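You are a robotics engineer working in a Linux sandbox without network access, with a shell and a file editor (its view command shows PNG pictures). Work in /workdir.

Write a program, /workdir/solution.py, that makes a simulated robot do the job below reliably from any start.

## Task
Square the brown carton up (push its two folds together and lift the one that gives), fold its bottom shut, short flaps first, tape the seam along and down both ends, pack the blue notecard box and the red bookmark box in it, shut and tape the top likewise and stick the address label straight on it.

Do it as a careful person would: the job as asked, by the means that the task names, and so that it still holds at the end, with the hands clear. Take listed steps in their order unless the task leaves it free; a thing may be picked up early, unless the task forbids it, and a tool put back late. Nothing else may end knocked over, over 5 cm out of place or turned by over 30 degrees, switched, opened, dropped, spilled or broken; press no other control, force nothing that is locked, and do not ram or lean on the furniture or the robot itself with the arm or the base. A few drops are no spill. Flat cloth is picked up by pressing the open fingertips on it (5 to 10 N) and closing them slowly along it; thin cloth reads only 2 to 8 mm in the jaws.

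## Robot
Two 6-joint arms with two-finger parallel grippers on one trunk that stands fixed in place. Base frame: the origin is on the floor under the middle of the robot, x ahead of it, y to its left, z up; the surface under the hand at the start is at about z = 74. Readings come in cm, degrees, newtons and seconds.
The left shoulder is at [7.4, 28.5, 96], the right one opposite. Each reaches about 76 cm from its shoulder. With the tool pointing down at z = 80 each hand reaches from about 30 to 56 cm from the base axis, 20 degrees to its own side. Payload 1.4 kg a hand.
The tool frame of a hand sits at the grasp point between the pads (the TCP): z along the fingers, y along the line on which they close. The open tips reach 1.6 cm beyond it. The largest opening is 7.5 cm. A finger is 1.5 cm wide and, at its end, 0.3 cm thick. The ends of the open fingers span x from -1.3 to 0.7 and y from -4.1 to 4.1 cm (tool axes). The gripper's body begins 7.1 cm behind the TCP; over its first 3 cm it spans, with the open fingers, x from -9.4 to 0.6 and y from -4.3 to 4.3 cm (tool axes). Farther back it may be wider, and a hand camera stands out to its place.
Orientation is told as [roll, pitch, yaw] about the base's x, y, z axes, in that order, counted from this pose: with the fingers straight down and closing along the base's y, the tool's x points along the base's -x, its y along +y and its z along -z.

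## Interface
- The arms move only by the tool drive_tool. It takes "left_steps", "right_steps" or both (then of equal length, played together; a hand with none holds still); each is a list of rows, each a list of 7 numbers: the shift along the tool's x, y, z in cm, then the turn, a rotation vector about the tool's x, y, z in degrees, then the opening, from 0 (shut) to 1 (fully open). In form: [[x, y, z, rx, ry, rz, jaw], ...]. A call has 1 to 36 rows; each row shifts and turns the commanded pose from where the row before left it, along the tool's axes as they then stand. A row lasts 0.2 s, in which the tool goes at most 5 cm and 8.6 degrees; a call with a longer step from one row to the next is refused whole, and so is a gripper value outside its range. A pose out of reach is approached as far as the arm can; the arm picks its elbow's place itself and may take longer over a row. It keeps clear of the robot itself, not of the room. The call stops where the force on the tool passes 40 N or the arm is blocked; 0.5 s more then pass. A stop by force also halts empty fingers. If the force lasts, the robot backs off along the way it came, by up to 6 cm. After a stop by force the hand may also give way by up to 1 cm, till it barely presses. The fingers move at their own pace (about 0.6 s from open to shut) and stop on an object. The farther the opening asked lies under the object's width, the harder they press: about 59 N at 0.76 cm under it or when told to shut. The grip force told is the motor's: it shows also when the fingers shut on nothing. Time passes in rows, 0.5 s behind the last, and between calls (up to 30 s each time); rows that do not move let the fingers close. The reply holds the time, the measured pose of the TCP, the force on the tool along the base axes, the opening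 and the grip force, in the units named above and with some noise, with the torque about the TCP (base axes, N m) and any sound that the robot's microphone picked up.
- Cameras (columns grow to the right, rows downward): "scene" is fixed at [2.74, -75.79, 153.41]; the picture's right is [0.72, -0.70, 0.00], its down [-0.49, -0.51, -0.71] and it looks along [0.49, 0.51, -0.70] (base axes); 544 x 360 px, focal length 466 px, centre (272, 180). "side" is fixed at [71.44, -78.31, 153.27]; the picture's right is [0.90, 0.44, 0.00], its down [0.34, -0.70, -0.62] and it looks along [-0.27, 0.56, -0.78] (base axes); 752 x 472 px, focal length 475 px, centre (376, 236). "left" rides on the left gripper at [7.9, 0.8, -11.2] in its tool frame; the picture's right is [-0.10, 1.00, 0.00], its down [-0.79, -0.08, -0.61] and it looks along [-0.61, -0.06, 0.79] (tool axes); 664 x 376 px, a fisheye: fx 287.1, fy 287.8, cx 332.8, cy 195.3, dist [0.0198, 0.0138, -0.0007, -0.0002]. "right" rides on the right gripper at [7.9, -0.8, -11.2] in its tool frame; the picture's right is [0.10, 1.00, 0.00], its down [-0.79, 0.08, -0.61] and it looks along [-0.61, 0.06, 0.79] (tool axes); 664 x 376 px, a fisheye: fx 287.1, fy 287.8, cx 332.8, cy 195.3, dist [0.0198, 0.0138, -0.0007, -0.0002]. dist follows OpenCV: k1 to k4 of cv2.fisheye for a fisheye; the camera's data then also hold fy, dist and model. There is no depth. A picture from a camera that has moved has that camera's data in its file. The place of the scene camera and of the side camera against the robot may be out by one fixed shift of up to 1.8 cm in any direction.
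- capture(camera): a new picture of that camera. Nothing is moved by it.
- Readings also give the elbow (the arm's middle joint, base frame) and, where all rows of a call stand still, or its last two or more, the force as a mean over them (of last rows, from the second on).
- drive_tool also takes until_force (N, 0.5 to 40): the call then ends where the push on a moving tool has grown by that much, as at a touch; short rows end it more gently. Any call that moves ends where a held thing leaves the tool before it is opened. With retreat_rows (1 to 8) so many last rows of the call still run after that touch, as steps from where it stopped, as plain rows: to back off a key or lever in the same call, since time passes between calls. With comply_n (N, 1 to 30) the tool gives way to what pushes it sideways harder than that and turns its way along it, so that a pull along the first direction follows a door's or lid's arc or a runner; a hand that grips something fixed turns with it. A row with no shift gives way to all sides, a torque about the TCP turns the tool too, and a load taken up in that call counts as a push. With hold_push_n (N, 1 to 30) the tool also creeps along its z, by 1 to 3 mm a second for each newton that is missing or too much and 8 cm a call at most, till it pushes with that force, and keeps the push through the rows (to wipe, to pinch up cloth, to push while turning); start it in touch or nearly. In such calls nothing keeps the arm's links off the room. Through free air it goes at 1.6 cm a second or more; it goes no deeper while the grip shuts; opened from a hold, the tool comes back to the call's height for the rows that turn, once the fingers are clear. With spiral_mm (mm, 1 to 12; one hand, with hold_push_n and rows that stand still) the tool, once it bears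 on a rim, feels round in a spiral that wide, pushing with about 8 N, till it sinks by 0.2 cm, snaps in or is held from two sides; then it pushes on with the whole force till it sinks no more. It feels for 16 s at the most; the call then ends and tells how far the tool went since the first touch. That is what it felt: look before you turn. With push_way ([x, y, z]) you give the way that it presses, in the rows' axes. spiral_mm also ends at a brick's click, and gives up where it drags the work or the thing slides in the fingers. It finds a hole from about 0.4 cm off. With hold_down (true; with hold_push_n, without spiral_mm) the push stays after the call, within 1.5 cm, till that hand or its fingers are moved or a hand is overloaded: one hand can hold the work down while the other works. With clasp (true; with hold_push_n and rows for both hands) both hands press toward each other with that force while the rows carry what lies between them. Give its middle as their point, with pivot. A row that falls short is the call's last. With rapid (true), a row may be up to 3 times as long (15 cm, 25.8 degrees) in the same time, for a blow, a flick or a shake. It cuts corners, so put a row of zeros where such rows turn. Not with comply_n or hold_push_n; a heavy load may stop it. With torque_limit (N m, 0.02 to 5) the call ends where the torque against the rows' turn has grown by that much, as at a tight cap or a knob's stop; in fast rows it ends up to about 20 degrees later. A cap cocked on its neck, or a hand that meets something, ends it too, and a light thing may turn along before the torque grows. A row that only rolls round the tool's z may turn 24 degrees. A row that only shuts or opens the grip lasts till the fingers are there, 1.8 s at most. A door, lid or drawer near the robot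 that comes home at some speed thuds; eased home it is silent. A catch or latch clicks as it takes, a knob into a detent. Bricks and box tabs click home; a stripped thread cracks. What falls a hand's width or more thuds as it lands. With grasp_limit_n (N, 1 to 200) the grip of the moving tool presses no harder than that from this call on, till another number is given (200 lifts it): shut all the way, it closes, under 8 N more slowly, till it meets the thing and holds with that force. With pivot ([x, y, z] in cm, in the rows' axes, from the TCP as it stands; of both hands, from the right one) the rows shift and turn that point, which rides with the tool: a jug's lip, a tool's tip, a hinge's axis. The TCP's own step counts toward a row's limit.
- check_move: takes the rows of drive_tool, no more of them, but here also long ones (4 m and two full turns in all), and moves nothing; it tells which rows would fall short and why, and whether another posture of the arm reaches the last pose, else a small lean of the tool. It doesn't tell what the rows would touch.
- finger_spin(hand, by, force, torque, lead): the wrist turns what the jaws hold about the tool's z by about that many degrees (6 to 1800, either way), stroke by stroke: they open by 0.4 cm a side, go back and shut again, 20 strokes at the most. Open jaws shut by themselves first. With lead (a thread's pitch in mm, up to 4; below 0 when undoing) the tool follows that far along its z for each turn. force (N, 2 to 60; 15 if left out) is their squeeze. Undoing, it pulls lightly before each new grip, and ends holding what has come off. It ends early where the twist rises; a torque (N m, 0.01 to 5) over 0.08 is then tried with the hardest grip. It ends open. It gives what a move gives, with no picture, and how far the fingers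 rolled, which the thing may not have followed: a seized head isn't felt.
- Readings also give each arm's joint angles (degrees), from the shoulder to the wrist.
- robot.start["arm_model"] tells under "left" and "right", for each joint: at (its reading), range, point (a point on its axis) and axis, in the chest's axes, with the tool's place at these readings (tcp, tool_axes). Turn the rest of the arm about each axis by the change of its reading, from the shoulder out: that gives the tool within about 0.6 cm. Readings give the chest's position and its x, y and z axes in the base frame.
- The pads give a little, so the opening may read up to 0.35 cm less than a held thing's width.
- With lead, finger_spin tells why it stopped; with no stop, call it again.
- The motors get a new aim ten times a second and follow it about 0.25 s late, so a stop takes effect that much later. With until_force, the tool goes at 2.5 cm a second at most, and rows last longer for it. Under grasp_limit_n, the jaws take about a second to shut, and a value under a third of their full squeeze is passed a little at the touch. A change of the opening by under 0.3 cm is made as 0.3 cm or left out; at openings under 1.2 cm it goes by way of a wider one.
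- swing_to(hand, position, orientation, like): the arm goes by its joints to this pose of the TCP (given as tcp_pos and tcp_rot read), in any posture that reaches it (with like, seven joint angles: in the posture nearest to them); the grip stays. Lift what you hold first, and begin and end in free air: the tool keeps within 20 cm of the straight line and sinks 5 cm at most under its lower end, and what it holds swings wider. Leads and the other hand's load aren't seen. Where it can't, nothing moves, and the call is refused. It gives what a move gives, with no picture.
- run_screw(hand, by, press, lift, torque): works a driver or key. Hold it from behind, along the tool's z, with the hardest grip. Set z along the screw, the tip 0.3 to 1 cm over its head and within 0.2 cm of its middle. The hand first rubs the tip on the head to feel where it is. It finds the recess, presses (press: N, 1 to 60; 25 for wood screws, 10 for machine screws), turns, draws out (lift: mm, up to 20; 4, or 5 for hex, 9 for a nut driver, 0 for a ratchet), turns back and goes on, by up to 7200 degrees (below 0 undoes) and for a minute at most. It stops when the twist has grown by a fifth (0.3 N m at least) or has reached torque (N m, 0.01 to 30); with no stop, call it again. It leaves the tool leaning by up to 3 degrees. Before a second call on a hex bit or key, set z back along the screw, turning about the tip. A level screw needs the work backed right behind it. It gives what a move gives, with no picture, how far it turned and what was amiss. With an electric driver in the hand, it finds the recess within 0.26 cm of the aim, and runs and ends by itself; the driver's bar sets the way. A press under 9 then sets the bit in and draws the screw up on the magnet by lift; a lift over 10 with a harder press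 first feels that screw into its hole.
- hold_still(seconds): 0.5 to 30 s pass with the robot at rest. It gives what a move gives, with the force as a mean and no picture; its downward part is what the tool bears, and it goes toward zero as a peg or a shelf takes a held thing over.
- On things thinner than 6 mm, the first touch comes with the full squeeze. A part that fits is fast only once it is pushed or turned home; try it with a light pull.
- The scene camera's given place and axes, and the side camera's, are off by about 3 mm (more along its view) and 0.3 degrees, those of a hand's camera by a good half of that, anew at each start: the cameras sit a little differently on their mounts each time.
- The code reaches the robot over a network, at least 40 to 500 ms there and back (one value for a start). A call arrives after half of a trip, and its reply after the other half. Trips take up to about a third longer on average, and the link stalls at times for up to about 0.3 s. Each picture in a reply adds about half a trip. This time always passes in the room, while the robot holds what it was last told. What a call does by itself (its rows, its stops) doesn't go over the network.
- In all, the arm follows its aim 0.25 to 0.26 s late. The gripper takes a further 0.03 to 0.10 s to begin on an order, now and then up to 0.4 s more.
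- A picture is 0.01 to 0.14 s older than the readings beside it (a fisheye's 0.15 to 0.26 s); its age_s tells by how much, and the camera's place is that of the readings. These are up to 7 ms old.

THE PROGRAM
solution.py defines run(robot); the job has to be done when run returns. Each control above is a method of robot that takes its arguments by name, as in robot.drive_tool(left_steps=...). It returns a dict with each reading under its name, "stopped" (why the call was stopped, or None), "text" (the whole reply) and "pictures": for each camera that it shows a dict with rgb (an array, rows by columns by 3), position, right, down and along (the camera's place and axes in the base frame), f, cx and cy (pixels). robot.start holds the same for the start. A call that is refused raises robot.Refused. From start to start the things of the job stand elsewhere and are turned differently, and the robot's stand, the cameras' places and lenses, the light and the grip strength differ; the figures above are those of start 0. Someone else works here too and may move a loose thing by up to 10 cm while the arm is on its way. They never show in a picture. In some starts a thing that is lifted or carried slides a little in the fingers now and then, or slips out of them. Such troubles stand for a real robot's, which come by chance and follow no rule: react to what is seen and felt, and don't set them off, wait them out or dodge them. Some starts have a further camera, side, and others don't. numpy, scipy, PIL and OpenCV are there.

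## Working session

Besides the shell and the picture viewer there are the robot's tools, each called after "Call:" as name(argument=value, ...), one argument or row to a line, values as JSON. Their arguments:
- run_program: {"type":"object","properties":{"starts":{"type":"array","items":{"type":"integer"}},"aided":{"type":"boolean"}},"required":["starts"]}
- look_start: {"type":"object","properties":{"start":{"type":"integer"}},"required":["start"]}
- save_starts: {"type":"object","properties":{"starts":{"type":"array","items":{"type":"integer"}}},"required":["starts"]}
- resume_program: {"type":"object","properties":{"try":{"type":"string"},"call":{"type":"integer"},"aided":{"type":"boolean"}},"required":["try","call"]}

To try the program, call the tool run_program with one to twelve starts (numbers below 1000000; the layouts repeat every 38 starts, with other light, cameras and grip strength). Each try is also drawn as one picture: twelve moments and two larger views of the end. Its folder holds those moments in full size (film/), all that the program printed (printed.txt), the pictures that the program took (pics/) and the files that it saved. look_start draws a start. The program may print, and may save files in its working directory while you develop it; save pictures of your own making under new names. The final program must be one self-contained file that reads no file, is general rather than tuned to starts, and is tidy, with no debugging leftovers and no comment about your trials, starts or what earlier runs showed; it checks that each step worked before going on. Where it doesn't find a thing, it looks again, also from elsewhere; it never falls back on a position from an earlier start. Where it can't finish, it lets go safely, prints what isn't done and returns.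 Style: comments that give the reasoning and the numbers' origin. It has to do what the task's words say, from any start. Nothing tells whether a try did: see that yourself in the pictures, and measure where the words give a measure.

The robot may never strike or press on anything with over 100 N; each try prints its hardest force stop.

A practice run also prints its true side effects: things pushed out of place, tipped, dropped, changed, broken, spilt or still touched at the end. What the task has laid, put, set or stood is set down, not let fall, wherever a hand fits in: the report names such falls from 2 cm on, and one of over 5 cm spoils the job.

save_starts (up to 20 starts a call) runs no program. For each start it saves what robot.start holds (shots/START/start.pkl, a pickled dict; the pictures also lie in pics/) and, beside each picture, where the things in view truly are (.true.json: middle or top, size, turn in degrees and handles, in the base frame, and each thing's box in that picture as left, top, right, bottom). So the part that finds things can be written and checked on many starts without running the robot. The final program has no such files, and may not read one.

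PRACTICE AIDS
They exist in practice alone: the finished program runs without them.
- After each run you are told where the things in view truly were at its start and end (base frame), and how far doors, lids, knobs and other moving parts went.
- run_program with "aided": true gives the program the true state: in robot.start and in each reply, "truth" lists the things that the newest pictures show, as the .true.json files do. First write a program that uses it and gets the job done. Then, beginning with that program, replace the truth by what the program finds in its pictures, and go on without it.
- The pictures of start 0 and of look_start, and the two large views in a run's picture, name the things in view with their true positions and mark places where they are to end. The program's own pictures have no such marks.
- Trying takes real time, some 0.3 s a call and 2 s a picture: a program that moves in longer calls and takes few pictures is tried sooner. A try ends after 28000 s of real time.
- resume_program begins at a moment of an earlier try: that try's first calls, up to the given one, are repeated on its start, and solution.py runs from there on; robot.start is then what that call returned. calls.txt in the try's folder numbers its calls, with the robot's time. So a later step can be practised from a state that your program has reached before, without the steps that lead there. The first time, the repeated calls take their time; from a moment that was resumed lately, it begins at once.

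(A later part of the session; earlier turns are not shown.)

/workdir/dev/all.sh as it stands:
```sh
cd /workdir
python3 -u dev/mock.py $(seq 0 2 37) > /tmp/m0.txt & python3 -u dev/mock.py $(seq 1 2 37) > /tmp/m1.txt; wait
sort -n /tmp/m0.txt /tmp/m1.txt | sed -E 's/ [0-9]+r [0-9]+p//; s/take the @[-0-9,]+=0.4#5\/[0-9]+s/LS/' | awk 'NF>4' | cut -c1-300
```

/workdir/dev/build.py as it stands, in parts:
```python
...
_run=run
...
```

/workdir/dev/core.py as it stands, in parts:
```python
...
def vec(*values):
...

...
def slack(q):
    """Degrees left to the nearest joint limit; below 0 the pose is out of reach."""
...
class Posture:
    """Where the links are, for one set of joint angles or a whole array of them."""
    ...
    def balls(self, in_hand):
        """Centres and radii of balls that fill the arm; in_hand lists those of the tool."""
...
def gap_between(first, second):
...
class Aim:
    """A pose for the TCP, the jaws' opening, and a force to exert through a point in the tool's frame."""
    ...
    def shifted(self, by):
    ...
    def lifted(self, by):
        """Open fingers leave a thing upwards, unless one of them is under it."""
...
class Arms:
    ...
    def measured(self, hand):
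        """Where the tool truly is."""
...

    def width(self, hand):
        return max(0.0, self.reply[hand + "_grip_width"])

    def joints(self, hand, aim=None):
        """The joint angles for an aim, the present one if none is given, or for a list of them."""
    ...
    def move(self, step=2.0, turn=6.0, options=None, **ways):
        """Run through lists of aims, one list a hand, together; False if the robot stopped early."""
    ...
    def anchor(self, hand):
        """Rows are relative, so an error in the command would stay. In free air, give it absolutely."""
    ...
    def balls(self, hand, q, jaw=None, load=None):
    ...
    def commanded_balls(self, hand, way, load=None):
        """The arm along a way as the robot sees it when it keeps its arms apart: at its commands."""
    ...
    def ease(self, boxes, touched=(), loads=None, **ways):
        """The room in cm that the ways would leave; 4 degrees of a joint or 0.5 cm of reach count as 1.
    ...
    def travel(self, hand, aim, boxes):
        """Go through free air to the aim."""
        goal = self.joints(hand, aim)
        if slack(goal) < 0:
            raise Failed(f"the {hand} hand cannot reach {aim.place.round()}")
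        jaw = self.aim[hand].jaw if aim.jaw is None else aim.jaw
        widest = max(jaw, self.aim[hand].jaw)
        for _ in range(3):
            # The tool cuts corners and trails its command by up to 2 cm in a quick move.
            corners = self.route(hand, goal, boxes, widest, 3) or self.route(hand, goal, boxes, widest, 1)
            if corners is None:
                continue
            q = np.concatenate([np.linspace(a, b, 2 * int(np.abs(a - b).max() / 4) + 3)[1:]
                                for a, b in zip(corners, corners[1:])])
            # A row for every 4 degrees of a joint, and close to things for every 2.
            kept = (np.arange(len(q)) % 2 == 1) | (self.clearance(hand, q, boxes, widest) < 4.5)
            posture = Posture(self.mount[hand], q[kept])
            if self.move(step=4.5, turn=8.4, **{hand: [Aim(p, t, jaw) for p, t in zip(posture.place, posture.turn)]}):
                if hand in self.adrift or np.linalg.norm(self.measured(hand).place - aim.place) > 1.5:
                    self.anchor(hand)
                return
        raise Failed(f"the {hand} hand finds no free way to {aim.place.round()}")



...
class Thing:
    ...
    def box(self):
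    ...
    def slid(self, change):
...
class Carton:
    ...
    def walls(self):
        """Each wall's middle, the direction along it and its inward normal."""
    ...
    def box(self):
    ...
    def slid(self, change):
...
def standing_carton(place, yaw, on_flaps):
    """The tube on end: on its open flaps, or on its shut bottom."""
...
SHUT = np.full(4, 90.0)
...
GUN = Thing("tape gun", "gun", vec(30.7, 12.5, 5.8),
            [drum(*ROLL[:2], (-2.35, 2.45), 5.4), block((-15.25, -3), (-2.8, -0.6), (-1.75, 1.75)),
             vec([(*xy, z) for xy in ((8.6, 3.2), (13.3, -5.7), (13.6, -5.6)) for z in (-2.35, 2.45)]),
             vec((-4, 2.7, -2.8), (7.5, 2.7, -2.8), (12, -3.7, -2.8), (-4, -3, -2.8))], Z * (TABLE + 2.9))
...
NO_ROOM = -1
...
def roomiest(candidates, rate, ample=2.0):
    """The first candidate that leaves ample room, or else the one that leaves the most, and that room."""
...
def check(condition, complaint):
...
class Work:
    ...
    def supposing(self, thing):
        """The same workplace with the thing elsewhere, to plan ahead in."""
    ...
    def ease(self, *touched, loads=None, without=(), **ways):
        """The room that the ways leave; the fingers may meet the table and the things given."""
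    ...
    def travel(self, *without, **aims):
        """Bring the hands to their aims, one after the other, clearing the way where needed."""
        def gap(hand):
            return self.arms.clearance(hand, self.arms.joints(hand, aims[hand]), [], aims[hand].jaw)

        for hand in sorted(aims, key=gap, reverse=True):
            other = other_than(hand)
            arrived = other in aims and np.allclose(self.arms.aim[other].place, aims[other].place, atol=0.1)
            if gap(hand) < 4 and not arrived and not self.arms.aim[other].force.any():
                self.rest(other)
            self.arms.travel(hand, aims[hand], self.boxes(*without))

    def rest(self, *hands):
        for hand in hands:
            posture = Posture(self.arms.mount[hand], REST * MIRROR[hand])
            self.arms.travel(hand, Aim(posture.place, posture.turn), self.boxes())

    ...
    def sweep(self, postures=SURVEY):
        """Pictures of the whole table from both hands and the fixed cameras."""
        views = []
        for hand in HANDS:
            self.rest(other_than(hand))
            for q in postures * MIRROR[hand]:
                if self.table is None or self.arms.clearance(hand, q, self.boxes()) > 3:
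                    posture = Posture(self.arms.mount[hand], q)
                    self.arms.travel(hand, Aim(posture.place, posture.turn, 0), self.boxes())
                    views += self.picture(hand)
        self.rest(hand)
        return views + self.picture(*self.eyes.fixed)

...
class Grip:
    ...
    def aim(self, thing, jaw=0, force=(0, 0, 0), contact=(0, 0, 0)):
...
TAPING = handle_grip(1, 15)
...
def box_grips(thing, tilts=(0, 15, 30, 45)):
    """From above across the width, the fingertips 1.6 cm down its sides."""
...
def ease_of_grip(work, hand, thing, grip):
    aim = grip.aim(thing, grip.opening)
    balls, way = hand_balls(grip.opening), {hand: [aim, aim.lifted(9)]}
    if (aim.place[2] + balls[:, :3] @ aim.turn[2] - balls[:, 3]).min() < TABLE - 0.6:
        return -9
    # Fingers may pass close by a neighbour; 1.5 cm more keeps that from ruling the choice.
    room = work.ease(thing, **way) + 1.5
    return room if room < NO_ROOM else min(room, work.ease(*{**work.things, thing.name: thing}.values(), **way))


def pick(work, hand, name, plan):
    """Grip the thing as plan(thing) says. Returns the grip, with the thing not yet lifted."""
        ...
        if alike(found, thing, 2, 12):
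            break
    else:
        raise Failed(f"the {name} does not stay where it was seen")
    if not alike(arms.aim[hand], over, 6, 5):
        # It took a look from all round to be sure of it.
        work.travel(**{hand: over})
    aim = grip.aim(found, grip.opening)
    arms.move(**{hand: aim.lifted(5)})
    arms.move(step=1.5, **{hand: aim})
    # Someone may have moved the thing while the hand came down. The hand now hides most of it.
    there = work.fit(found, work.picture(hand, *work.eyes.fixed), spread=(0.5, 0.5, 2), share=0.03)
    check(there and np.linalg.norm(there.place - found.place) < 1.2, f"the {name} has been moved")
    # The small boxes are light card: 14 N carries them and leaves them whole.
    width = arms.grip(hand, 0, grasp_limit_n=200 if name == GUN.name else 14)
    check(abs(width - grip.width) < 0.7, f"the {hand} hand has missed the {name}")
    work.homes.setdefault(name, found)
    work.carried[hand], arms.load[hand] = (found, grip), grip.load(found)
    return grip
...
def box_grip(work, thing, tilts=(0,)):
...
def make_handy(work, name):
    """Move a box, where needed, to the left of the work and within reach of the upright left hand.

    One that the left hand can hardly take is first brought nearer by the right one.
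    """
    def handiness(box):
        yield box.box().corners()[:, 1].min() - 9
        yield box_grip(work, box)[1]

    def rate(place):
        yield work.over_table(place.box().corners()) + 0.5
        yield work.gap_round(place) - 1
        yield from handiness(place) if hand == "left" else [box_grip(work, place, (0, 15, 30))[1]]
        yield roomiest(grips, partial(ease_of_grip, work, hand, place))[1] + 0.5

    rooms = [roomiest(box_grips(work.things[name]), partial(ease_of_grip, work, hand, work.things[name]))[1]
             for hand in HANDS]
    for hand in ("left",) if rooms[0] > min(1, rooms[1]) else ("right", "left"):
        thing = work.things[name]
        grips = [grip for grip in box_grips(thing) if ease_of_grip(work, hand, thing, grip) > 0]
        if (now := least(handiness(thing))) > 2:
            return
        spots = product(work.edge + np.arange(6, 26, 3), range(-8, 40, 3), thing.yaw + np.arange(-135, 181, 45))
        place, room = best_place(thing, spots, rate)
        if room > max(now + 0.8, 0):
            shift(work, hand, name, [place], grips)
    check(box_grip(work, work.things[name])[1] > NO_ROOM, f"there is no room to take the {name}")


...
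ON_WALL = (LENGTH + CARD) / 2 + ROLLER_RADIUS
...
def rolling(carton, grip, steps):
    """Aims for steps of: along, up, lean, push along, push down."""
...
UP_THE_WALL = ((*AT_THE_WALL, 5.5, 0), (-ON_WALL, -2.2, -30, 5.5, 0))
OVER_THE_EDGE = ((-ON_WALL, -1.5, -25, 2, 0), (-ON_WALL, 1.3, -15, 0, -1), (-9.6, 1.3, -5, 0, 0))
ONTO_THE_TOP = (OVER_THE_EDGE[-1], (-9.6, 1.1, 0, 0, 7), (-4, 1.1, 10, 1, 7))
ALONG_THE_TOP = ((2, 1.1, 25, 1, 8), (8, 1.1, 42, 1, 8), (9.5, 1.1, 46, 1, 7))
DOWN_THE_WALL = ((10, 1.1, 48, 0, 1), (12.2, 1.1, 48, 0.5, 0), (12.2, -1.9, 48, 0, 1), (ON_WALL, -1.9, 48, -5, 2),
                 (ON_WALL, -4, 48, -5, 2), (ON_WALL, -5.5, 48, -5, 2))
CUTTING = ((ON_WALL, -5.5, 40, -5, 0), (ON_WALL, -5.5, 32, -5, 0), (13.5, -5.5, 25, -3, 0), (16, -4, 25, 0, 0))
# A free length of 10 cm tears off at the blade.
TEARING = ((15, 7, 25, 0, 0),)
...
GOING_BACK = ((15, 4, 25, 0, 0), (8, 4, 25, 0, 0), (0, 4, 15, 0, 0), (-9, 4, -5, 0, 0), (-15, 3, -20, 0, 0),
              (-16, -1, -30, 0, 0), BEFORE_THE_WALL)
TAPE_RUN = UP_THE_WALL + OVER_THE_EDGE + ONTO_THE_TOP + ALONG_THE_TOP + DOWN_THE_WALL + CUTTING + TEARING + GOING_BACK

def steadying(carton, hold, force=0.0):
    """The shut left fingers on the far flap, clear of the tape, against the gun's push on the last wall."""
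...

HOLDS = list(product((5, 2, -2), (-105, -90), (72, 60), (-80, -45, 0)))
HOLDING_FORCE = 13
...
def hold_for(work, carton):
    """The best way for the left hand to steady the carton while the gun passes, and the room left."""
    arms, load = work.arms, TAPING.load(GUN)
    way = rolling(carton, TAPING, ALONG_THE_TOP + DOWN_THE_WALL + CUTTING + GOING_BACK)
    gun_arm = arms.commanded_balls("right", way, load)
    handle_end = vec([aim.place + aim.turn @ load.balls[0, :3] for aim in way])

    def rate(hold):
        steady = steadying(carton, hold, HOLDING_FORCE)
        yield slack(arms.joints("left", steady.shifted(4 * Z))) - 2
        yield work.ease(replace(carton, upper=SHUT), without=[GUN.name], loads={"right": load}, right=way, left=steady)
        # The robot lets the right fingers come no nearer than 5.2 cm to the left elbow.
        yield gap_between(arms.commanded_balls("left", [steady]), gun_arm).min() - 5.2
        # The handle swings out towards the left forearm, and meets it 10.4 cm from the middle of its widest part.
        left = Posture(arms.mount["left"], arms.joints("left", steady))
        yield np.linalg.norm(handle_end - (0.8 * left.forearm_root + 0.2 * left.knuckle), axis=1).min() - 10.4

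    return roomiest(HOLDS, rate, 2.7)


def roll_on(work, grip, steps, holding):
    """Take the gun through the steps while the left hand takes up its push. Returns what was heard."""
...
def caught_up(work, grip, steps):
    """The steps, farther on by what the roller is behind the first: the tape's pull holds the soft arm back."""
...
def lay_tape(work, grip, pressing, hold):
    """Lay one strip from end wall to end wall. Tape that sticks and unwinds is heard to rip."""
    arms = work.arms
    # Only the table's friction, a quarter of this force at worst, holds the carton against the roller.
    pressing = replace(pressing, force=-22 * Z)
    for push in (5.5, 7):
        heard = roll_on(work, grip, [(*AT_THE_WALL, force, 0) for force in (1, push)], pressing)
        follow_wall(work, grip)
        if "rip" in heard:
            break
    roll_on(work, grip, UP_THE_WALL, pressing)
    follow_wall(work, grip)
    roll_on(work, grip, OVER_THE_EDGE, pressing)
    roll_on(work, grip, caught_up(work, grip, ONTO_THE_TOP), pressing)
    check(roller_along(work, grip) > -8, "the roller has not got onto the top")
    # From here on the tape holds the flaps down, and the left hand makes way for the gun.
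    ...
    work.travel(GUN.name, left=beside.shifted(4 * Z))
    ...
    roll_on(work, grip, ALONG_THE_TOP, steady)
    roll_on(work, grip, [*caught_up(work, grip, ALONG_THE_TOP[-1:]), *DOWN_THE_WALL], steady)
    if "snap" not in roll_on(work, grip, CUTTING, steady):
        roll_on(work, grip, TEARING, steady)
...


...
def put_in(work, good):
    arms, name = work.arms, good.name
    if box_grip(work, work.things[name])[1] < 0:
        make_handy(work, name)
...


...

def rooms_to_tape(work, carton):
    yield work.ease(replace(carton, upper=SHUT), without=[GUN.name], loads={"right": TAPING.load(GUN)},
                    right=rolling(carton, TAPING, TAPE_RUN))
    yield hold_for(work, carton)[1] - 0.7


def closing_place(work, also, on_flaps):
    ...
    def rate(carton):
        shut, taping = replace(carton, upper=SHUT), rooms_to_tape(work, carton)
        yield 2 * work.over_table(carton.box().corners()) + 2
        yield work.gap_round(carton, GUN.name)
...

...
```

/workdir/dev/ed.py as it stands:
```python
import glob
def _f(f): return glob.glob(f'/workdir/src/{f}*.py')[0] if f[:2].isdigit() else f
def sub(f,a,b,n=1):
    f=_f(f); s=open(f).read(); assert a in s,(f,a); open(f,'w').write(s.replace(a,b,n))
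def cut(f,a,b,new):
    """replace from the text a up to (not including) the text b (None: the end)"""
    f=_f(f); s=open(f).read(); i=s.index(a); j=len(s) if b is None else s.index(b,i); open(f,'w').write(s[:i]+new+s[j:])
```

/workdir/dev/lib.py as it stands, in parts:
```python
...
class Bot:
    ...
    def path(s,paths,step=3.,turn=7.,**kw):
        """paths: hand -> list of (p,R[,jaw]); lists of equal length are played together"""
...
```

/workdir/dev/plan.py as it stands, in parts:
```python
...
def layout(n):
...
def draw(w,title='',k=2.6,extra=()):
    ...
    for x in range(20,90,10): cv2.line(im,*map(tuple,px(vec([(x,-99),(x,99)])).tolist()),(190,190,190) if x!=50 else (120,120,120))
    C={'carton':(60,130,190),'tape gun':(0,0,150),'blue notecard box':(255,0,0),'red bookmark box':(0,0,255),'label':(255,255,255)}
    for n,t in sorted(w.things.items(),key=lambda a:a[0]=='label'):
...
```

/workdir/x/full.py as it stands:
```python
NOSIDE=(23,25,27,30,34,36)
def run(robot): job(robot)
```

```bash
cd /workdir && cp -r src /tmp/src_run100 && PYTHONPATH=dev python3 - <<'E'
from ed import *
cut('70','ALONG_THE_TOP = (','CUTTING = (','''ALONG_THE_TOP = ((2, 1.1, 20, 1, 8), (8, 1.1, 30, 1, 8), (9.5, 1.1, 32, 1, 7))
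PAST_THE_END = ((10, 1.1, 33, 0, 1), (12.2, 1.1, 35, 0.5, 0))
ROUND_THE_END = (PAST_THE_END[-1], (12.4, -1.9, 44, 0, 1))
# On this wall the blade touches the tape once the gun leans by less than 40 degrees.
DOWN_THE_WALL = ((ON_WALL, -1.9, 47, -5, 2), (ON_WALL, -4, 48, -5, 2), (ON_WALL, -5.5, 48, -5, 2))
''')
sub('70','TAPE_RUN = UP_THE_WALL + OVER_THE_EDGE + ONTO_THE_TOP + ALONG_THE_TOP + DOWN_THE_WALL + CUTTING + TEARING + GOING_BACK',
'''FIRST_HALF = UP_THE_WALL + OVER_THE_EDGE + ONTO_THE_TOP
SECOND_HALF = ALONG_THE_TOP + PAST_THE_END + ROUND_THE_END + DOWN_THE_WALL + CUTTING + TEARING + GOING_BACK''')
sub('70','rolling(carton, TAPING, ALONG_THE_TOP + DOWN_THE_WALL + CUTTING + GOING_BACK)','rolling(carton, TAPING, SECOND_HALF)')
sub('70','0.8 * left.forearm_root + 0.2 * left.knuckle','0.85 * left.forearm_root + 0.15 * left.knuckle')
sub('70','''    roll_on(work, grip, [*caught_up(work, grip, ALONG_THE_TOP[-1:]), *DOWN_THE_WALL], steady)
''','''    roll_on(work, grip, [*caught_up(work, grip, ALONG_THE_TOP[-1:]), *PAST_THE_END], steady)
    roll_on(work, grip, [*caught_up(work, grip, ROUND_THE_END), *DOWN_THE_WALL], steady)
''')
sub('90','rolling(carton, TAPING, TAPE_RUN)','rolling(carton, TAPING, FIRST_HALF + SECOND_HALF)')
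# C
sub('40','''            self.arms.travel(hand, aims[hand], self.boxes(*without))
''','''            self.go(hand, aims[hand], *without)

    def go(self, hand, aim, *without):
        boxes, carton = self.boxes(*without), self.things.get("carton")
        if carton and carton.name not in without and carton.upper.max() > 80:
            # A way that starts among half-folded flaps may pass through them, but not through the walls.
            boxes.append(replace(carton, upper=SHUT).box())
        self.arms.travel(hand, aim, boxes)
''')
sub('40','self.arms.travel(hand, Aim(posture.place, posture.turn), self.boxes())','self.go(hand, Aim(posture.place, posture.turn))')
sub('40','self.arms.travel(hand, Aim(posture.place, posture.turn, 0), self.boxes())','self.go(hand, Aim(posture.place, posture.turn, 0))')
# D
sub('10','''    def width(self, hand):''','''    def short_of(self, hand, aim):
        """In free air the soft arm comes to rest within 1.5 cm of its aim."""
        return np.linalg.norm(self.measured(hand).place - aim.place)

    def width(self, hand):''')
sub('10','''                if hand in self.adrift or np.linalg.norm(self.measured(hand).place - aim.place) > 1.5:
                    self.anchor(hand)
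                return
''','''                if hand in self.adrift or self.short_of(hand, aim) > 1.5:
                    self.anchor(hand)
                if self.short_of(hand, aim) < 3.5:
                    return
                break
''')
sub('50','''    arms.move(**{hand: aim.lifted(5)})
    arms.move(step=1.5, **{hand: aim})
''','''    for step, stage in ((2, aim.lifted(5)), (1.5, aim)):
        arms.move(step=step, **{hand: stage})
        check(arms.short_of(hand, stage) < 2, f"the {hand} hand has met something on its way to the {name}")
''')
sub('50','''    # Fingers may pass close by a neighbour; 1.5 cm more keeps that from ruling the choice.
    room = work.ease(thing, **way) + 1.5
    return room if room < NO_ROOM else min(room, work.ease(*{**work.things, thing.name: thing}.values(), **way))
''','''    # Fingers may pass close by a neighbour; 1.5 cm more keeps that from ruling the choice.
    room = work.ease(thing, **way) + 1.5
    # That does not go for the carton's standing flaps, on which the hand would land.
    low = [other for other in {**work.things, thing.name: thing}.values() if other is not work.carton or other.corner < 20]
    return room if room < NO_ROOM else min(room, work.ease(*low, **way))
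''')
sub('50','''        yield box_grip(work, box)[1]

''','''        yield box_grip(packing, box)[1]

''')
sub('50','''    rooms = [roomiest(box_grips(work.things[name])''','''    # The box will be taken with the open carton standing beside it.
    packing = work if work.carton.lower.any() else work.supposing(standing_carton((38, -5), 95, False))
    rooms = [roomiest(box_grips(work.things[name])''')
sub('77','if box_grip(work, work.things[name])[1] < 0:','if box_grip(work, work.things[name])[1] < 0.5:')
E
grep -n "travel(" src/60* src/65* src/80*; cat dev/mock.py | head -80
```

```text
src/60_square.py:69:    work.travel(**{hand: beside_fold(flat, hand, styles[hand], 5) for hand in HANDS})
src/60_square.py:163:    work.travel(**{hand: off})
src/60_square.py:217:    work.travel(**{hand: aim.shifted(5 * Z) for hand, aim in pressing(carton, spots).items()})
src/65_flaps.py:60:    work.travel(**pinching(found, 9, 0.7))
src/65_flaps.py:134:    work.travel(**{hand: off, other_than(hand): passing[0]})
src/65_flaps.py:242:    work.travel(left=taking[0], right=holding[0])
src/80_label.py:122:    work.travel(left=before)
src/80_label.py:134:    work.travel(LABEL.name, right=dabbing(carton, slant, -3, up=5))
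src/80_label.py:149:    work.travel(right=dabbing(carton, slant, spots[0], up=3))
"""dry run of solution.py without physics: python3 dev/mock.py LAYOUT... [-v]   (a resumed experiment ignores LAYOUT)"""
import sys,runpy,pickle,os,io,contextlib,traceback,time; sys.path.insert(0,'/workdir/dev')
import numpy as np, lib
from scipy.spatial.transform import Rotation as Ro
class Refused(Exception): pass
class Mock:
    Refused=Refused
    def __init__(s,n):
        s.start=pickle.load(open(f'/workdir/shots/{n}/start.pkl','rb')); s.r=dict(s.start); s.n=s.rows=s.pics=0
        s.cmd={h:(np.array(s.r[h+'_tcp_pos']),lib.rpy2R(s.r[h+'_tcp_rot'])) for h in('left','right')}
    def resume(s,r,command):
        s.start={**s.start,**r}; s.r=dict(s.start); s.cmd={h:(a.place,a.turn) for h,a in command.items()}
    def rep(s):
        s.n+=1; s.r=dict(s.r); s.r['t']+=1
        for h,(p,R) in s.cmd.items(): s.r[h+'_tcp_pos']=list(p); s.r[h+'_tcp_rot']=list(lib.R2rpy(R))
        s.r['stopped']=None; s.r['heard']='rip'; return s.r
    def swing_to(s,**k): return s.rep()
    def drive_tool(s,left_steps=None,right_steps=None,**kw):
        s.rows+=len(left_steps or right_steps)
        assert not(left_steps and right_steps) or len(left_steps)==len(right_steps)
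        for h,rows in(('left',left_steps),('right',right_steps)):
            if rows is None: continue
            assert 1<=len(rows)<=36
            p,R=s.cmd[h]
            for r in rows:
                r=np.array(r); assert np.linalg.norm(r[:3])<=5 and np.linalg.norm(r[3:6])<=8.6 and 0<=r[6]<=1,r
                p=p+R@r[:3]; R=R@Ro.from_rotvec(r[3:6],degrees=True).as_matrix()
            s.r[h+'_grip_width']=7.5*r[6]; s.cmd[h]=(p,R)
        return s.rep()
    def hold_still(s,seconds): return s.rep()
os.makedirs('/tmp/mock',exist_ok=True); os.chdir('/tmp/mock')
args=[a for a in sys.argv[1:] if a!='-v']
for n in(range(38) if args==['all'] else map(int,args or ['0'])):
    G={'__name__':'sol'}; sys.modules['sol']=type(sys)('sol'); exec(compile(open('/workdir/solution.py').read(),'/workdir/solution.py','exec'),G); g=type('g',(),G); m=Mock(n); W=G['Work']
    def survey(w):
        L=pickle.load(open('/workdir/dev/layouts.pkl','rb'))[n]; laid=G['laid']
        lo,hi=np.array((L['edge'],-78,64.)),np.array((95.7,max(L['gun'][1]+94,L['blue'][1]+8,L['red'][1]+8),74)); w.table=G['Box']((lo+hi)/2,np.eye(3),(hi-lo)/2)
        w.note(G['leaflet_at'](laid(G['LEAFLET_FOOT'],*L['leaf'])))
        for t,k in((G['GUN'],'gun'),(G['GOODS'][0],'blue'),(G['GOODS'][1],'red'),(G['LABEL'],'label')): w.note(laid(t,*L[k]))
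        w.note(G['feeder_under'](w.things['label'])); w.note(G['lying_carton'](L['carton'][:2],L['carton'][2],G['FLAT'])); w.rest('left','right')
    def picture(s,*c): m.pics+=len(c); return []
    G["STEPS"]=(("survey",survey),)+G["STEPS"][1:]; W.picture=picture; W.fit=lambda s,t,*a,**k:t; W.match=lambda *a:1; G["best_fit"]=lambda s,shape,spread:shape(0*spread); G["bare_share"]=lambda *a:0; G["lies_inside"]=lambda w,g:True; G["survey"]=survey; G["follow_wall"]=lambda *a:None; check=G['check']; choose=G['choose']; notes=[]
    G['check']=lambda ok,why: check(ok,why) if 'no room' in why else None
    def spy(what,c,rate,*a,**k):
        t=time.time(); r=choose(what,c,rate,*a,**k); e=G['least'](rate(r))
        if e<min(1.,k.get('ample',9)) or time.time()-t>8: notes.append(f'{what[:9]}={e:.1f}/{time.time()-t:.0f}s')
        return r
    bp=G['best_place']
    def spy2(thing,spots,rate,*a,**k):
        t=time.time(); r,e=bp(thing,spots,rate,*a,**k); f=sys._getframe(1); who=f.f_locals.get('what',f.f_code.co_name)[:9]
        if e<1.5 or time.time()-t>8 or '-v' in sys.argv:
            rs=[]
            for x in rate(r):
                rs.append(x)
                if x<=-1: break
            notes.append(f'{who}@{r.place[0]:.0f},{r.place[1]:.0f},{r.yaw:.0f}={e:.1f}#{np.argmin(rs)}/{time.time()-t:.0f}s')
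        return r,e
    G['best_place']=spy2
    if os.environ.get('TRACE'): G['Failed'].__init__=lambda e,*a:print('TRACE',a,'>'.join(f.name for f in traceback.extract_stack()[:-1] if 'solution' in f.filename))
    G['choose']=spy; G['MOCK']=True; t=time.time(); out=io.StringIO(); res='ok'
    with contextlib.redirect_stdout(sys.stdout if '-v' in sys.argv else out):
        try: G['run'](m)
        except Exception as e: res=f'{type(e).__name__} {e} @'+'>'.join(f'{f.name}:{f.lineno}' for f in traceback.extract_tb(e.__traceback__)[1:] if 'solution' in f.filename)
    pickle.dump(G['state'](G['W']),open(f'/tmp/mock/last{n}.pkl','wb')) if 'W' in G else None
    say=[l for l in out.getvalue().splitlines() if l.startswith(('Not done','Trying','Looking','>'))]
    print(n,res,f'{m.n}c {m.rows}r {m.pics}p {time.time()-t:.0f}s',*notes,*say)
```

```bash
cd /workdir && python3 dev/build.py x/full.py && cp /tmp/m0.txt /tmp/m0_old.txt && cp /tmp/m1.txt /tmp/m1_old.txt && timeout 560 python3 dev/mock.py 25 24 -v 2>&1 | tail -40 | cut -c1-700
```

```text
== 1 clear_gun: call 12 t=12 cpu=2
> #27 carry blue by travel -0.2 lb44-label@5:-0.2 lb44-label f@7:-0.1
== 2 clear_goods: call 32 t=32 cpu=2
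== 3 square: call 51 t=51 cpu=7
== 4 erect: call 61 t=61 cpu=18
== 5 close_shorts: call 99 t=99 cpu=19
== 6 close_longs: call 122 t=122 cpu=19
== 7 tape: call 172 t=172 cpu=20
== 8 lay_down: call 191 t=191 cpu=32
== 9 erect: call 202 t=202 cpu=33
== 10 pack: call 212 t=212 cpu=33
== 11 pack: call 222 t=222 cpu=34
== 12 close_shorts: call 259 t=259 cpu=50
== 13 close_longs: call 283 t=283 cpu=50
== 14 tape: call 332 t=332 cpu=51
== 15 stick_label: call 347 t=347 cpu=52
== 16 press_label: call 363 t=363 cpu=52
== 17 return_gun: call 373 t=373 cpu=52
== 18 check_label: call 376 t=376 cpu=52
25 ok 376c 3707r 133p 53s make_hand@43,19,171=2.6#3/0s make_hand@52,22,173=2.4#1/0s bring_fla@43,-14,104=2.5#4/4s close the@46,-18,124=0.1#8/11s tip the c@43,-18,105=2.1#0/0s pack the @40,-3,88=2.1#5/0s close the@47,-17,130=1.8#8/16s
== 0 survey: call 2 t=2 cpu=52
== 1 clear_gun: call 12 t=12 cpu=53
== 2 clear_goods: call 32 t=32 cpu=53
== 3 square: call 58 t=58 cpu=56
== 4 erect: call 69 t=69 cpu=70
== 5 close_shorts: call 107 t=107 cpu=70
== 6 close_longs: call 130 t=130 cpu=71
== 7 tape: call 180 t=180 cpu=72
== 8 lay_down: call 199 t=199 cpu=84
== 9 erect: call 210 t=210 cpu=85
== 10 pack: call 220 t=220 cpu=85
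== 11 pack: call 229 t=229 cpu=85
== 12 close_shorts: call 266 t=266 cpu=104
== 13 close_longs: call 289 t=289 cpu=104
== 14 tape: call 339 t=339 cpu=105
== 15 stick_label: call 353 t=353 cpu=105
== 16 press_label: call 369 t=369 cpu=106
== 17 return_gun: call 379 t=379 cpu=106
== 18 check_label: call 382 t=382 cpu=106
24 ok 382c 3681r 136p 55s make_hand@49,19,-59=4.6#3/0s make_hand@43,28,-96=2.5#1/0s bring_fla@42,-16,90=3.2#4/2s bring_fla@42,-16,90=3.2#4/0s close the@46,-18,124=0.1#8/13s tip the c@43,-18,105=2.1#0/0s pack the @41,-2,88=2.7#2/0s close the@47,-15,130=2.1#8/18s
```

```bash
cd /workdir && cat dev/plan.py | head -40; cat > /tmp/k1.py <<'E'
import sys; sys.path.insert(0,'/workdir/dev')
from plan import *
w=layout(24)
for k in ('tape gun','blue notecard box','red bookmark box'): w.things.pop(k)
def terms(work,carton):
    arms, load = work.arms, TAPING.load(GUN)
    way = rolling(carton, TAPING, SECOND_HALF)
    gun_arm = arms.commanded_balls("right", way, load)
    handle_end = vec([aim.place + aim.turn @ load.balls[0, :3] for aim in way])
    hold,room=hold_for(work,carton)
    steady = steadying(carton, hold, HOLDING_FORCE)
    left = Posture(arms.mount["left"], arms.joints("left", steady))
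    d=np.linalg.norm(handle_end - (0.85 * left.forearm_root + 0.15 * left.knuckle), axis=1)-10.4
    g=gap_between(arms.commanded_balls("left", [steady]), gun_arm)-5.2
    print(carton.place[:2].round(1),round(carton.yaw),hold,round(room,1),'slack',round(slack(arms.joints("left", steady.shifted(4 * Z))) - 2,1),'ease',round(work.ease(replace(carton, upper=SHUT), without=[GUN.name], loads={"right": load}, right=way, left=steady),1),'elbow',g.min().round(1),g.argmin(),'handle',d.round(1))
for p in [(46,-18,124),(44.5,-18.5,119),(42.5,-20,115),(46,-18,130),(46,-20,130),(47,-20,127),(41,-17,130),(38,-19,122),(44,-12,130)]:
    terms(w,standing_carton(p[:2],p[2],True))
E
python3 /tmp/k1.py
```

```text
"""top views of layouts / Work states"""
import sys; sys.path.insert(0,'/workdir/dev')
from data import *
def layout(n):
    L=pickle.load(open('/workdir/dev/layouts.pkl','rb'))[n]; w=Work.__new__(Work); w.arms=Arms(Fake(n)); w.things={}; w.homes={}; w.carried={}
    lo,hi=np.array((L['edge'],-78,64.)),np.array((95.7,max(L['gun'][1]+94,L['blue'][1]+8,L['red'][1]+8),74)); w.table=Box((lo+hi)/2,np.eye(3),(hi-lo)/2)
    w.note(leaflet_at(laid(LEAFLET_FOOT,*L['leaf'])))
    for t,k in((GUN,'gun'),(GOODS[0],'blue'),(GOODS[1],'red'),(LABEL,'label')): w.note(laid(t,*L[k]))
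    w.note(feeder_under(w.things['label'])); w.note(lying_carton(L['carton'][:2],L['carton'][2],FLAT)); return w
H=dict(vars(__import__('core'))); exec(open('/workdir/dev/harness.py').read(),H); why=H['why']
def last(n):
    w=Work.__new__(Work); w.arms=Arms(Fake(0)); w.eyes=Eyes.__new__(Eyes)
    for o,d in zip((w,w.arms,w.eyes),H['thaw'](pickle.load(open(f'/tmp/mock/last{n}.pkl','rb')))): o.__dict__.update(d)
    return w
def draw(w,title='',k=2.6,extra=()):
    im=np.full((int(85*k),int(125*k),3),255,'u1'); px=lambda p:np.int32(np.c_[(45-p[:,1])*k,(95-p[:,0])*k])
    cv2.fillConvexPoly(im,cv2.convexHull(px(w.table.corners())),(215,215,215))
    for y in range(-70,50,10): cv2.line(im,*map(tuple,px(vec([(0,y),(99,y)])).tolist()),(190,190,190) if y else (120,120,120))
    for x in range(20,90,10): cv2.line(im,*map(tuple,px(vec([(x,-99),(x,99)])).tolist()),(190,190,190) if x!=50 else (120,120,120))
    C={'carton':(60,130,190),'tape gun':(0,0,150),'blue notecard box':(255,0,0),'red bookmark box':(0,0,255),'label':(255,255,255)}
    for n,t in sorted(w.things.items(),key=lambda a:a[0]=='label'):
        for p in t.parts(): cv2.fillConvexPoly(im,cv2.convexHull(px(p)),C.get(n,(90,90,90)))
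    for t in extra: cv2.polylines(im,[cv2.convexHull(px(t.box().corners()))],1,(0,160,0))
    cv2.putText(im,str(title),(3,16),0,.55,(0,0,0),2); return im
def sheet(ims,c=4):
    ims=list(ims); ims+=[ims[0]*0]*(-len(ims)%c); cv2.imwrite('/workdir/v/a.png',np.vstack([np.hstack(ims[i:i+c]) for i in range(0,len(ims),c)]))
if __name__=='__main__': sheet(draw(layout(int(n)),n) for n in sys.argv[1:])
[ 46. -18.] 124 (5, -90, 72, -45) 0.8 slack 29.5 ease 2.5 elbow 1.2 6 handle [19.4  9.   6.8  5.9  3.1  3.1  0.8  0.9  2.   3.   3.5  5.5  6.4  3.9  6.9  5.6 11.8 24.2 42.4 55.  60.1 62.5]
[ 44.5 -18.5] 119 (5, -90, 72, -45) -0.3 slack 30.5 ease 2.1 elbow -0.3 6 handle [19.   8.4  6.1  5.1  2.2  2.2 -0.2 -0.1  1.2  2.3  2.8  4.8  5.8  3.1  6.1  4.8 11.3 23.8 42.3 54.8 60.1 62.5]
[ 42.5 -20. ] 115 (5, -90, 72, -45) -1.0 slack 32.6 ease 1.3 elbow -1.0 6 handle [19.1  8.4  6.   5.1  2.1  2.1 -0.4 -0.3  1.   2.2  2.7  4.8  5.8  3.   5.9  4.7 11.3 23.9 42.4 55.  60.3 62.7]
[ 46. -18.] 130 (5, -105, 60, -80) -3.2 slack -3.2 ease -5.3 elbow 3.8 6 handle [19.4 10.6  8.8  8.1  6.3  6.3  2.4  2.   1.5  1.6  2.7  4.9  6.2  5.1 12.2 10.1 14.1 24.5 41.1 52.6 56.9 58.6]
[ 46. -20.] 130 (5, -105, 60, -80) -3.2 slack -3.2 ease -5.3 elbow 4.4 6 handle [20.6 11.6  9.8  9.1  7.2  7.2  3.1  2.7  2.2  2.2  3.6  6.   7.2  6.1 13.1 11.  15.2 25.6 42.3 53.9 58.1 59.8]
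[ 47. -20.] 127 (5, -105, 72, -80) -3.2 slack -3.2 ease -5.3 elbow 5.3 9 handle [21.9 12.9 11.  10.3  8.3  8.3  3.4  2.8  1.9  1.6  3.7  6.4  7.9  6.9 14.7 12.4 16.6 27.1 43.7 55.  59.  60.5]
[ 41. -17.] 130 (5, -105, 72, -80) 2.9 slack 18.5 ease 2.9 elbow 5.2 6 handle [16.9  8.5  6.9  6.4  4.9  4.9  4.1  4.3  5.2  5.9  5.4  6.1  6.5  5.1  8.2  6.9 10.9 21.4 38.5 50.5 55.5 57.8]
[ 38. -19.] 122 (5, -105, 72, -80) 2.1 slack 20.6 ease 2.8 elbow 3.6 6 handle [16.9  7.6  5.8  5.2  3.2  3.2  2.1  2.3  3.3  4.2  3.8  4.9  5.5  3.7  6.8  5.4 10.3 21.5 39.1 51.4 56.4 58.8]
[ 44. -12.] 130 (5, -90, 72, -45) 2.0 slack 25.4 ease 2.6 elbow 2.0 6 handle [17.1  7.3  5.3  4.6  2.3  2.3  2.   2.3  3.9  5.   4.5  5.4  5.9  3.6  4.8  3.8  9.6 21.6 39.7 52.3 57.7 60.3]
```

```bash
cd /workdir && cat > /tmp/k2.py <<'E'
import sys; sys.path.insert(0,'/workdir/dev')
from plan import *
w=layout(24)
for k in ('tape gun','blue notecard box','red bookmark box'): w.things.pop(k)
def terms(work,carton):
    arms, load = work.arms, TAPING.load(GUN)
    way = rolling(carton, TAPING, SECOND_HALF)
    gun_arm = arms.commanded_balls("right", way, load)
    handle_end = vec([aim.place + aim.turn @ load.balls[0, :3] for aim in way])
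    out=[]
    for hold in product((2,5,7,8.5),(-120,-112,-105,-97,-90),(60,72,80),(-80,-45,0)):
        steady = steadying(carton, hold, HOLDING_FORCE)
        s=slack(arms.joints("left", steady.shifted(4 * Z))) - 2
        if s<-5: continue
        left = Posture(arms.mount["left"], arms.joints("left", steady))
        d=np.linalg.norm(handle_end - (0.85 * left.forearm_root + 0.15 * left.knuckle), axis=1)-10.4
        g=gap_between(arms.commanded_balls("left", [steady]), gun_arm)-5.2
        e=work.ease(replace(carton, upper=SHUT), without=[GUN.name], loads={"right": load}, right=way, left=steady)
        out.append((min(s,e,d.min(),g.min()),hold,s,e,g.min(),d.min(),arms.joints('left',steady)))
    print(carton.place[:2].round(1),round(carton.yaw))
    for o in sorted(out,key=lambda o:-o[0])[:5]: print('   ',o[1],np.round([o[0],*o[2:6]],1),o[6].round())
for p in [(46,-18,124),(44.5,-18.5,119),(42.5,-20,115),(44.5,-19,122)]:
    terms(w,standing_carton(p[:2],p[2],True))
E
python3 /tmp/k2.py
```

```text
[ 46. -18.] 124
    (8.5, -90, 72, -80) [ 2.3 26.8  2.3  3.   2.3] [-25.  46.  88.  -6. -59. -47.]
    (8.5, -105, 80, 0) [ 2.2 10.8  2.2  2.9  2.5] [-26.  45.  84.   4. -75.  42.]
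    (8.5, -90, 80, -45) [ 2.2 23.5  2.2  3.1  2.3] [-26.  44.  96. -28. -63. -25.]
    (8.5, -97, 72, -45) [ 2.2 22.2  2.2  2.6  2.2] [-26.  46.  79.  10. -64.  -4.]
    (8.5, -97, 80, 0) [ 2.1 18.   2.1  2.9  2.9] [-27.  40.  97. -19. -68.  26.]
[ 44.5 -18.5] 119
    (8.5, -90, 72, -45) [ 1.3 28.7  2.1  1.3  2.1] [-28.  41.  91.  -7. -57. -15.]
    (8.5, -90, 80, -45) [ 1.3 24.3  2.2  1.3  1.3] [-27.  43.  97. -29. -62. -26.]
    (8.5, -90, 72, -80) [ 1.2 27.5  2.2  1.2  1.3] [-26.  45.  89.  -8. -59. -48.]
    (8.5, -97, 80, 0) [ 1.2 18.8  2.1  1.2  2.1] [-28.  40.  98. -21. -67.  25.]
    (8.5, -105, 80, 0) [ 1.1 11.4  2.2  1.1  1.5] [-27.  44.  86.   1. -75.  40.]
[ 42.5 -20. ] 115
    (8.5, -90, 80, -45) [ 0.7 26.6  2.1  0.7  1. ] [-29.  42.  99. -31. -59. -28.]
    (8.5, -90, 72, -80) [ 0.6 29.4  1.5  0.6  1.1] [-29.  44.  91. -11. -57. -50.]
    (8.5, -105, 80, 0) [ 0.6 13.3  2.1  0.6  1.3] [-29.  43.  89.  -6. -73.  35.]
    (8.5, -97, 80, -45) [ 0.5 19.5  2.2  0.5  0.6] [-28.  46.  91. -21. -67. -21.]
    (8.5, -97, 72, -80) [ 0.4 23.5  2.3  0.4  0.4] [-28.  49.  81.   3. -62. -41.]
[ 44.5 -19. ] 122
    (8.5, -90, 72, -80) [ 2.3 28.1  2.3  2.8  2.3] [-27.  44.  90.  -9. -58. -49.]
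    (8.5, -105, 80, 0) [ 2.2 12.   2.2  2.7  2.5] [-28.  44.  87.  -2. -74.  38.]
    (8.5, -90, 80, -45) [ 2.2 25.1  2.2  2.9  2.2] [-27.  43.  98. -30. -61. -26.]
    (8.5, -97, 72, -45) [ 2.2 23.4  2.2  2.4  2.3] [-28.  45.  82.   6. -63.  -6.]
    (8.5, -97, 80, 0) [ 2.1 19.5  2.1  2.8  2.9] [-28.  39.  99. -23. -66.  24.]
```

```bash
cd /workdir && cat > /tmp/k3.py <<'E'
import sys; sys.path.insert(0,'/workdir/dev')
from plan import *
import core, collections
w=layout(24)
for k in list(w.things):
    if k!='carton': w.things.pop(k)
old=list(product((5, 2, -2), (-105, -90), (72, 60), (-80, -45, 0)))
new=list(product((5, 7), (-105, -97, -90), (72, 80), (-80, -45, 0)))
new2=list(product((5, 7), (-105, -90), (72, 80), (-80, -45, 0)))
G=hold_for.__globals__
for fl in (True,False):
  for x,y,yaw in product((36,40,44,47),(-21,-15,-9),(118,130)):
    c=standing_carton((x,y),yaw,fl); r=[]
    for L in (old,new,new2):
        G['HOLDS']=L; h,room=hold_for(w,c); r+=[h,round(room,1)]
    print(fl,x,y,yaw,*r)
E
python3 /tmp/k3.py
```

```text
True 36 -21 118 (5, -105, 72, -45) 1.6 (7, -105, 72, -80) 2.3 (7, -105, 72, -80) 2.3
True 36 -21 130 (5, -105, 72, -80) 2.5 (5, -105, 72, -80) 2.5 (5, -105, 72, -80) 2.5
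True 36 -15 118 (5, -105, 72, -80) 0.3 (7, -105, 80, -80) 0.9 (7, -105, 80, -80) 0.9
True 36 -15 130 (5, -105, 72, -80) 2.5 (5, -105, 72, -80) 2.5 (5, -105, 72, -80) 2.5
True 36 -9 118 (-2, -90, 60, -80) -1.1 (7, -90, 72, 0) -1.9 (7, -90, 72, 0) -1.9
True 36 -9 130 (5, -105, 72, -80) 2.9 (5, -105, 72, -80) 2.9 (5, -105, 72, -80) 2.9
True 40 -21 118 (5, -90, 72, -45) 0.7 (7, -97, 80, 0) 2.0 (7, -105, 80, 0) 1.9
True 40 -21 130 (5, -105, 72, -80) 2.9 (5, -105, 72, -80) 2.9 (5, -105, 72, -80) 2.9
True 40 -15 118 (5, -90, 72, -80) -1.1 (7, -90, 80, 0) 0.3 (7, -90, 80, 0) 0.3
True 40 -15 130 (5, -105, 72, -80) 2.9 (5, -105, 72, -80) 2.9 (5, -105, 72, -80) 2.9
True 40 -9 118 (2, -90, 60, -80) -1.1 (7, -90, 72, 0) -2.3 (7, -90, 72, 0) -2.3
True 40 -9 130 (5, -105, 72, -80) 2.0 (5, -97, 80, -80) 2.4 (7, -90, 80, -80) 2.4
True 44 -21 118 (5, -90, 72, -45) 0.3 (7, -97, 80, 0) 1.2 (7, -90, 72, -45) 1.2
True 44 -21 130 (5, -105, 60, -80) -3.2 (5, -105, 72, -80) -5.3 (5, -105, 72, -80) -5.3
True 44 -15 118 (2, -90, 60, -80) -1.1 (7, -105, 80, -45) -1.1 (7, -105, 80, -45) -1.1
True 44 -15 130 (5, -90, 72, -80) 2.6 (5, -105, 80, -80) 2.8 (5, -105, 80, -80) 2.8
True 44 -9 118 (2, -90, 60, -80) -1.1 (7, -105, 80, -80) -1.0 (7, -105, 80, -80) -1.0
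True 44 -9 130 (5, -90, 72, -80) 1.1 (7, -105, 80, -80) 1.7 (7, -105, 80, -80) 1.7
True 47 -21 118 (5, -90, 72, -45) -0.4 (7, -90, 80, -45) 0.6 (7, -90, 80, -45) 0.6
True 47 -21 130 (5, -105, 72, -80) -3.2 (5, -105, 72, -80) -3.2 (5, -105, 72, -80) -3.2
True 47 -15 118 (2, -90, 60, -45) -1.1 (7, -90, 80, -80) -1.3 (7, -90, 80, -80) -1.3
True 47 -15 130 (5, -105, 72, -80) 0.4 (5, -105, 72, -80) 0.4 (5, -105, 72, -80) 0.4
True 47 -9 118 (5, -90, 60, 0) -1.2 (7, -105, 72, -45) -1.2 (7, -105, 72, -45) -1.2
True 47 -9 130 (5, -105, 72, -80) 0.1 (7, -105, 80, -80) 1.0 (7, -105, 80, -80) 1.0
False 36 -21 118 (5, -105, 72, -80) 0.3 (5, -105, 72, -80) 0.3 (5, -105, 72, -80) 0.3
False 36 -21 130 (5, -105, 72, -80) 0.3 (5, -105, 72, -80) 0.3 (5, -105, 72, -80) 0.3
False 36 -15 118 (5, -105, 72, -80) 0.3 (5, -105, 72, -80) 0.3 (5, -105, 72, -80) 0.3
False 36 -15 130 (5, -105, 72, -80) 0.3 (5, -105, 72, -80) 0.3 (5, -105, 72, -80) 0.3
False 36 -9 118 (-2, -90, 60, -80) -1.1 (7, -90, 72, 0) -2.5 (7, -90, 72, 0) -2.5
False 36 -9 130 (5, -105, 72, -80) 0.3 (5, -105, 72, -80) 0.3 (5, -105, 72, -80) 0.3
False 40 -21 118 (5, -105, 72, -45) 1.4 (7, -105, 72, -80) 1.5 (7, -105, 72, -80) 1.5
False 40 -21 130 (5, -105, 72, -80) 0.4 (5, -105, 72, -80) 0.4 (5, -105, 72, -80) 0.4
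False 40 -15 118 (5, -90, 72, -45) -0.9 (7, -90, 72, -45) 0.0 (7, -90, 72, -45) 0.0
False 40 -15 130 (5, -105, 72, -80) 0.4 (5, -105, 72, -80) 0.4 (5, -105, 72, -80) 0.4
False 40 -9 118 (-2, -90, 72, 0) -1.0 (7, -97, 72, 0) -2.3 (7, -90, 72, 0) -2.6
False 40 -9 130 (5, -105, 72, -80) 0.4 (5, -105, 72, -80) 0.4 (5, -105, 72, -80) 0.4
False 44 -21 118 (5, -90, 72, -80) 0.1 (7, -90, 72, -80) 1.0 (7, -90, 72, -80) 1.0
False 44 -21 130 (5, -105, 72, -80) 2.4 (5, -105, 72, -80) 2.4 (5, -105, 72, -80) 2.4
False 44 -15 118 (-2, -90, 60, -80) -1.1 (7, -97, 80, 0) -0.7 (7, -90, 80, 0) -0.7
False 44 -15 130 (5, -105, 72, -80) 2.9 (5, -105, 72, -80) 2.9 (5, -105, 72, -80) 2.9
False 44 -9 118 (2, -90, 60, -80) -1.1 (5, -105, 80, -80) -1.3 (5, -105, 80, -80) -1.3
False 44 -9 130 (5, -105, 72, -80) 1.6 (7, -105, 80, -80) 2.0 (7, -105, 80, -80) 2.0
False 47 -21 118 (5, -90, 72, -45) -0.6 (7, -90, 72, -80) 0.4 (7, -90, 72, -80) 0.4
False 47 -21 130 (5, -105, 72, -80) -2.2 (5, -105, 72, -80) -2.2 (5, -105, 72, -80) -2.2
False 47 -15 118 (-2, -90, 72, 0) -1.0 (7, -105, 80, -80) -1.4 (7, -105, 80, -80) -1.4
False 47 -15 130 (5, -90, 72, -80) 2.8 (5, -97, 72, -80) 2.7 (5, -90, 72, -80) 2.8
False 47 -9 118 (2, -90, 60, -80) -1.1 (7, -105, 80, -80) -1.5 (7, -105, 80, -80) -1.5
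False 47 -9 130 (5, -105, 72, -80) 0.4 (7, -105, 80, -80) 1.2 (7, -105, 80, -80) 1.2
```

```bash
cd /workdir && PYTHONPATH=dev python3 - <<'E'
from ed import *
sub('70','HOLDS = list(product((5, 2, -2), (-105, -90), (72, 60), (-80, -45, 0)))','HOLDS = list(product((5, 7), (-105, -90), (72, 80), (-80, -45, 0)))')
sub('90','def rooms_to_tape(work, carton):','def rooms_to_tape(work, carton, drift=(0, 0, 0)):')
sub('90','yield hold_for(work, carton)[1] - 0.7','yield hold_for(work, carton.slid(drift))[1] - 1')
sub('90','''        shut, taping = replace(carton, upper=SHUT), rooms_to_tape(work, carton)
''','''        # On its flaps it slides easily, and the folding pushes it a little towards the right arm.
        shut, taping = replace(carton, upper=SHUT), rooms_to_tape(work, carton, on_flaps * vec(-1, -1, -4))
''')
sub('70','return roomiest(HOLDS, rate, 2.7)','return roomiest(HOLDS, rate, 2.5)')
E
python3 dev/build.py x/full.py && (bash dev/all.sh > /tmp/all.txt 2>&1 &) ; sleep 575; cat /tmp/m0.txt /tmp/m1.txt | wc -l
```

```text
16
```

```bash
cd /workdir && sleep 570; cat /tmp/m0.txt /tmp/m1.txt | wc -l
```

```text
35
```

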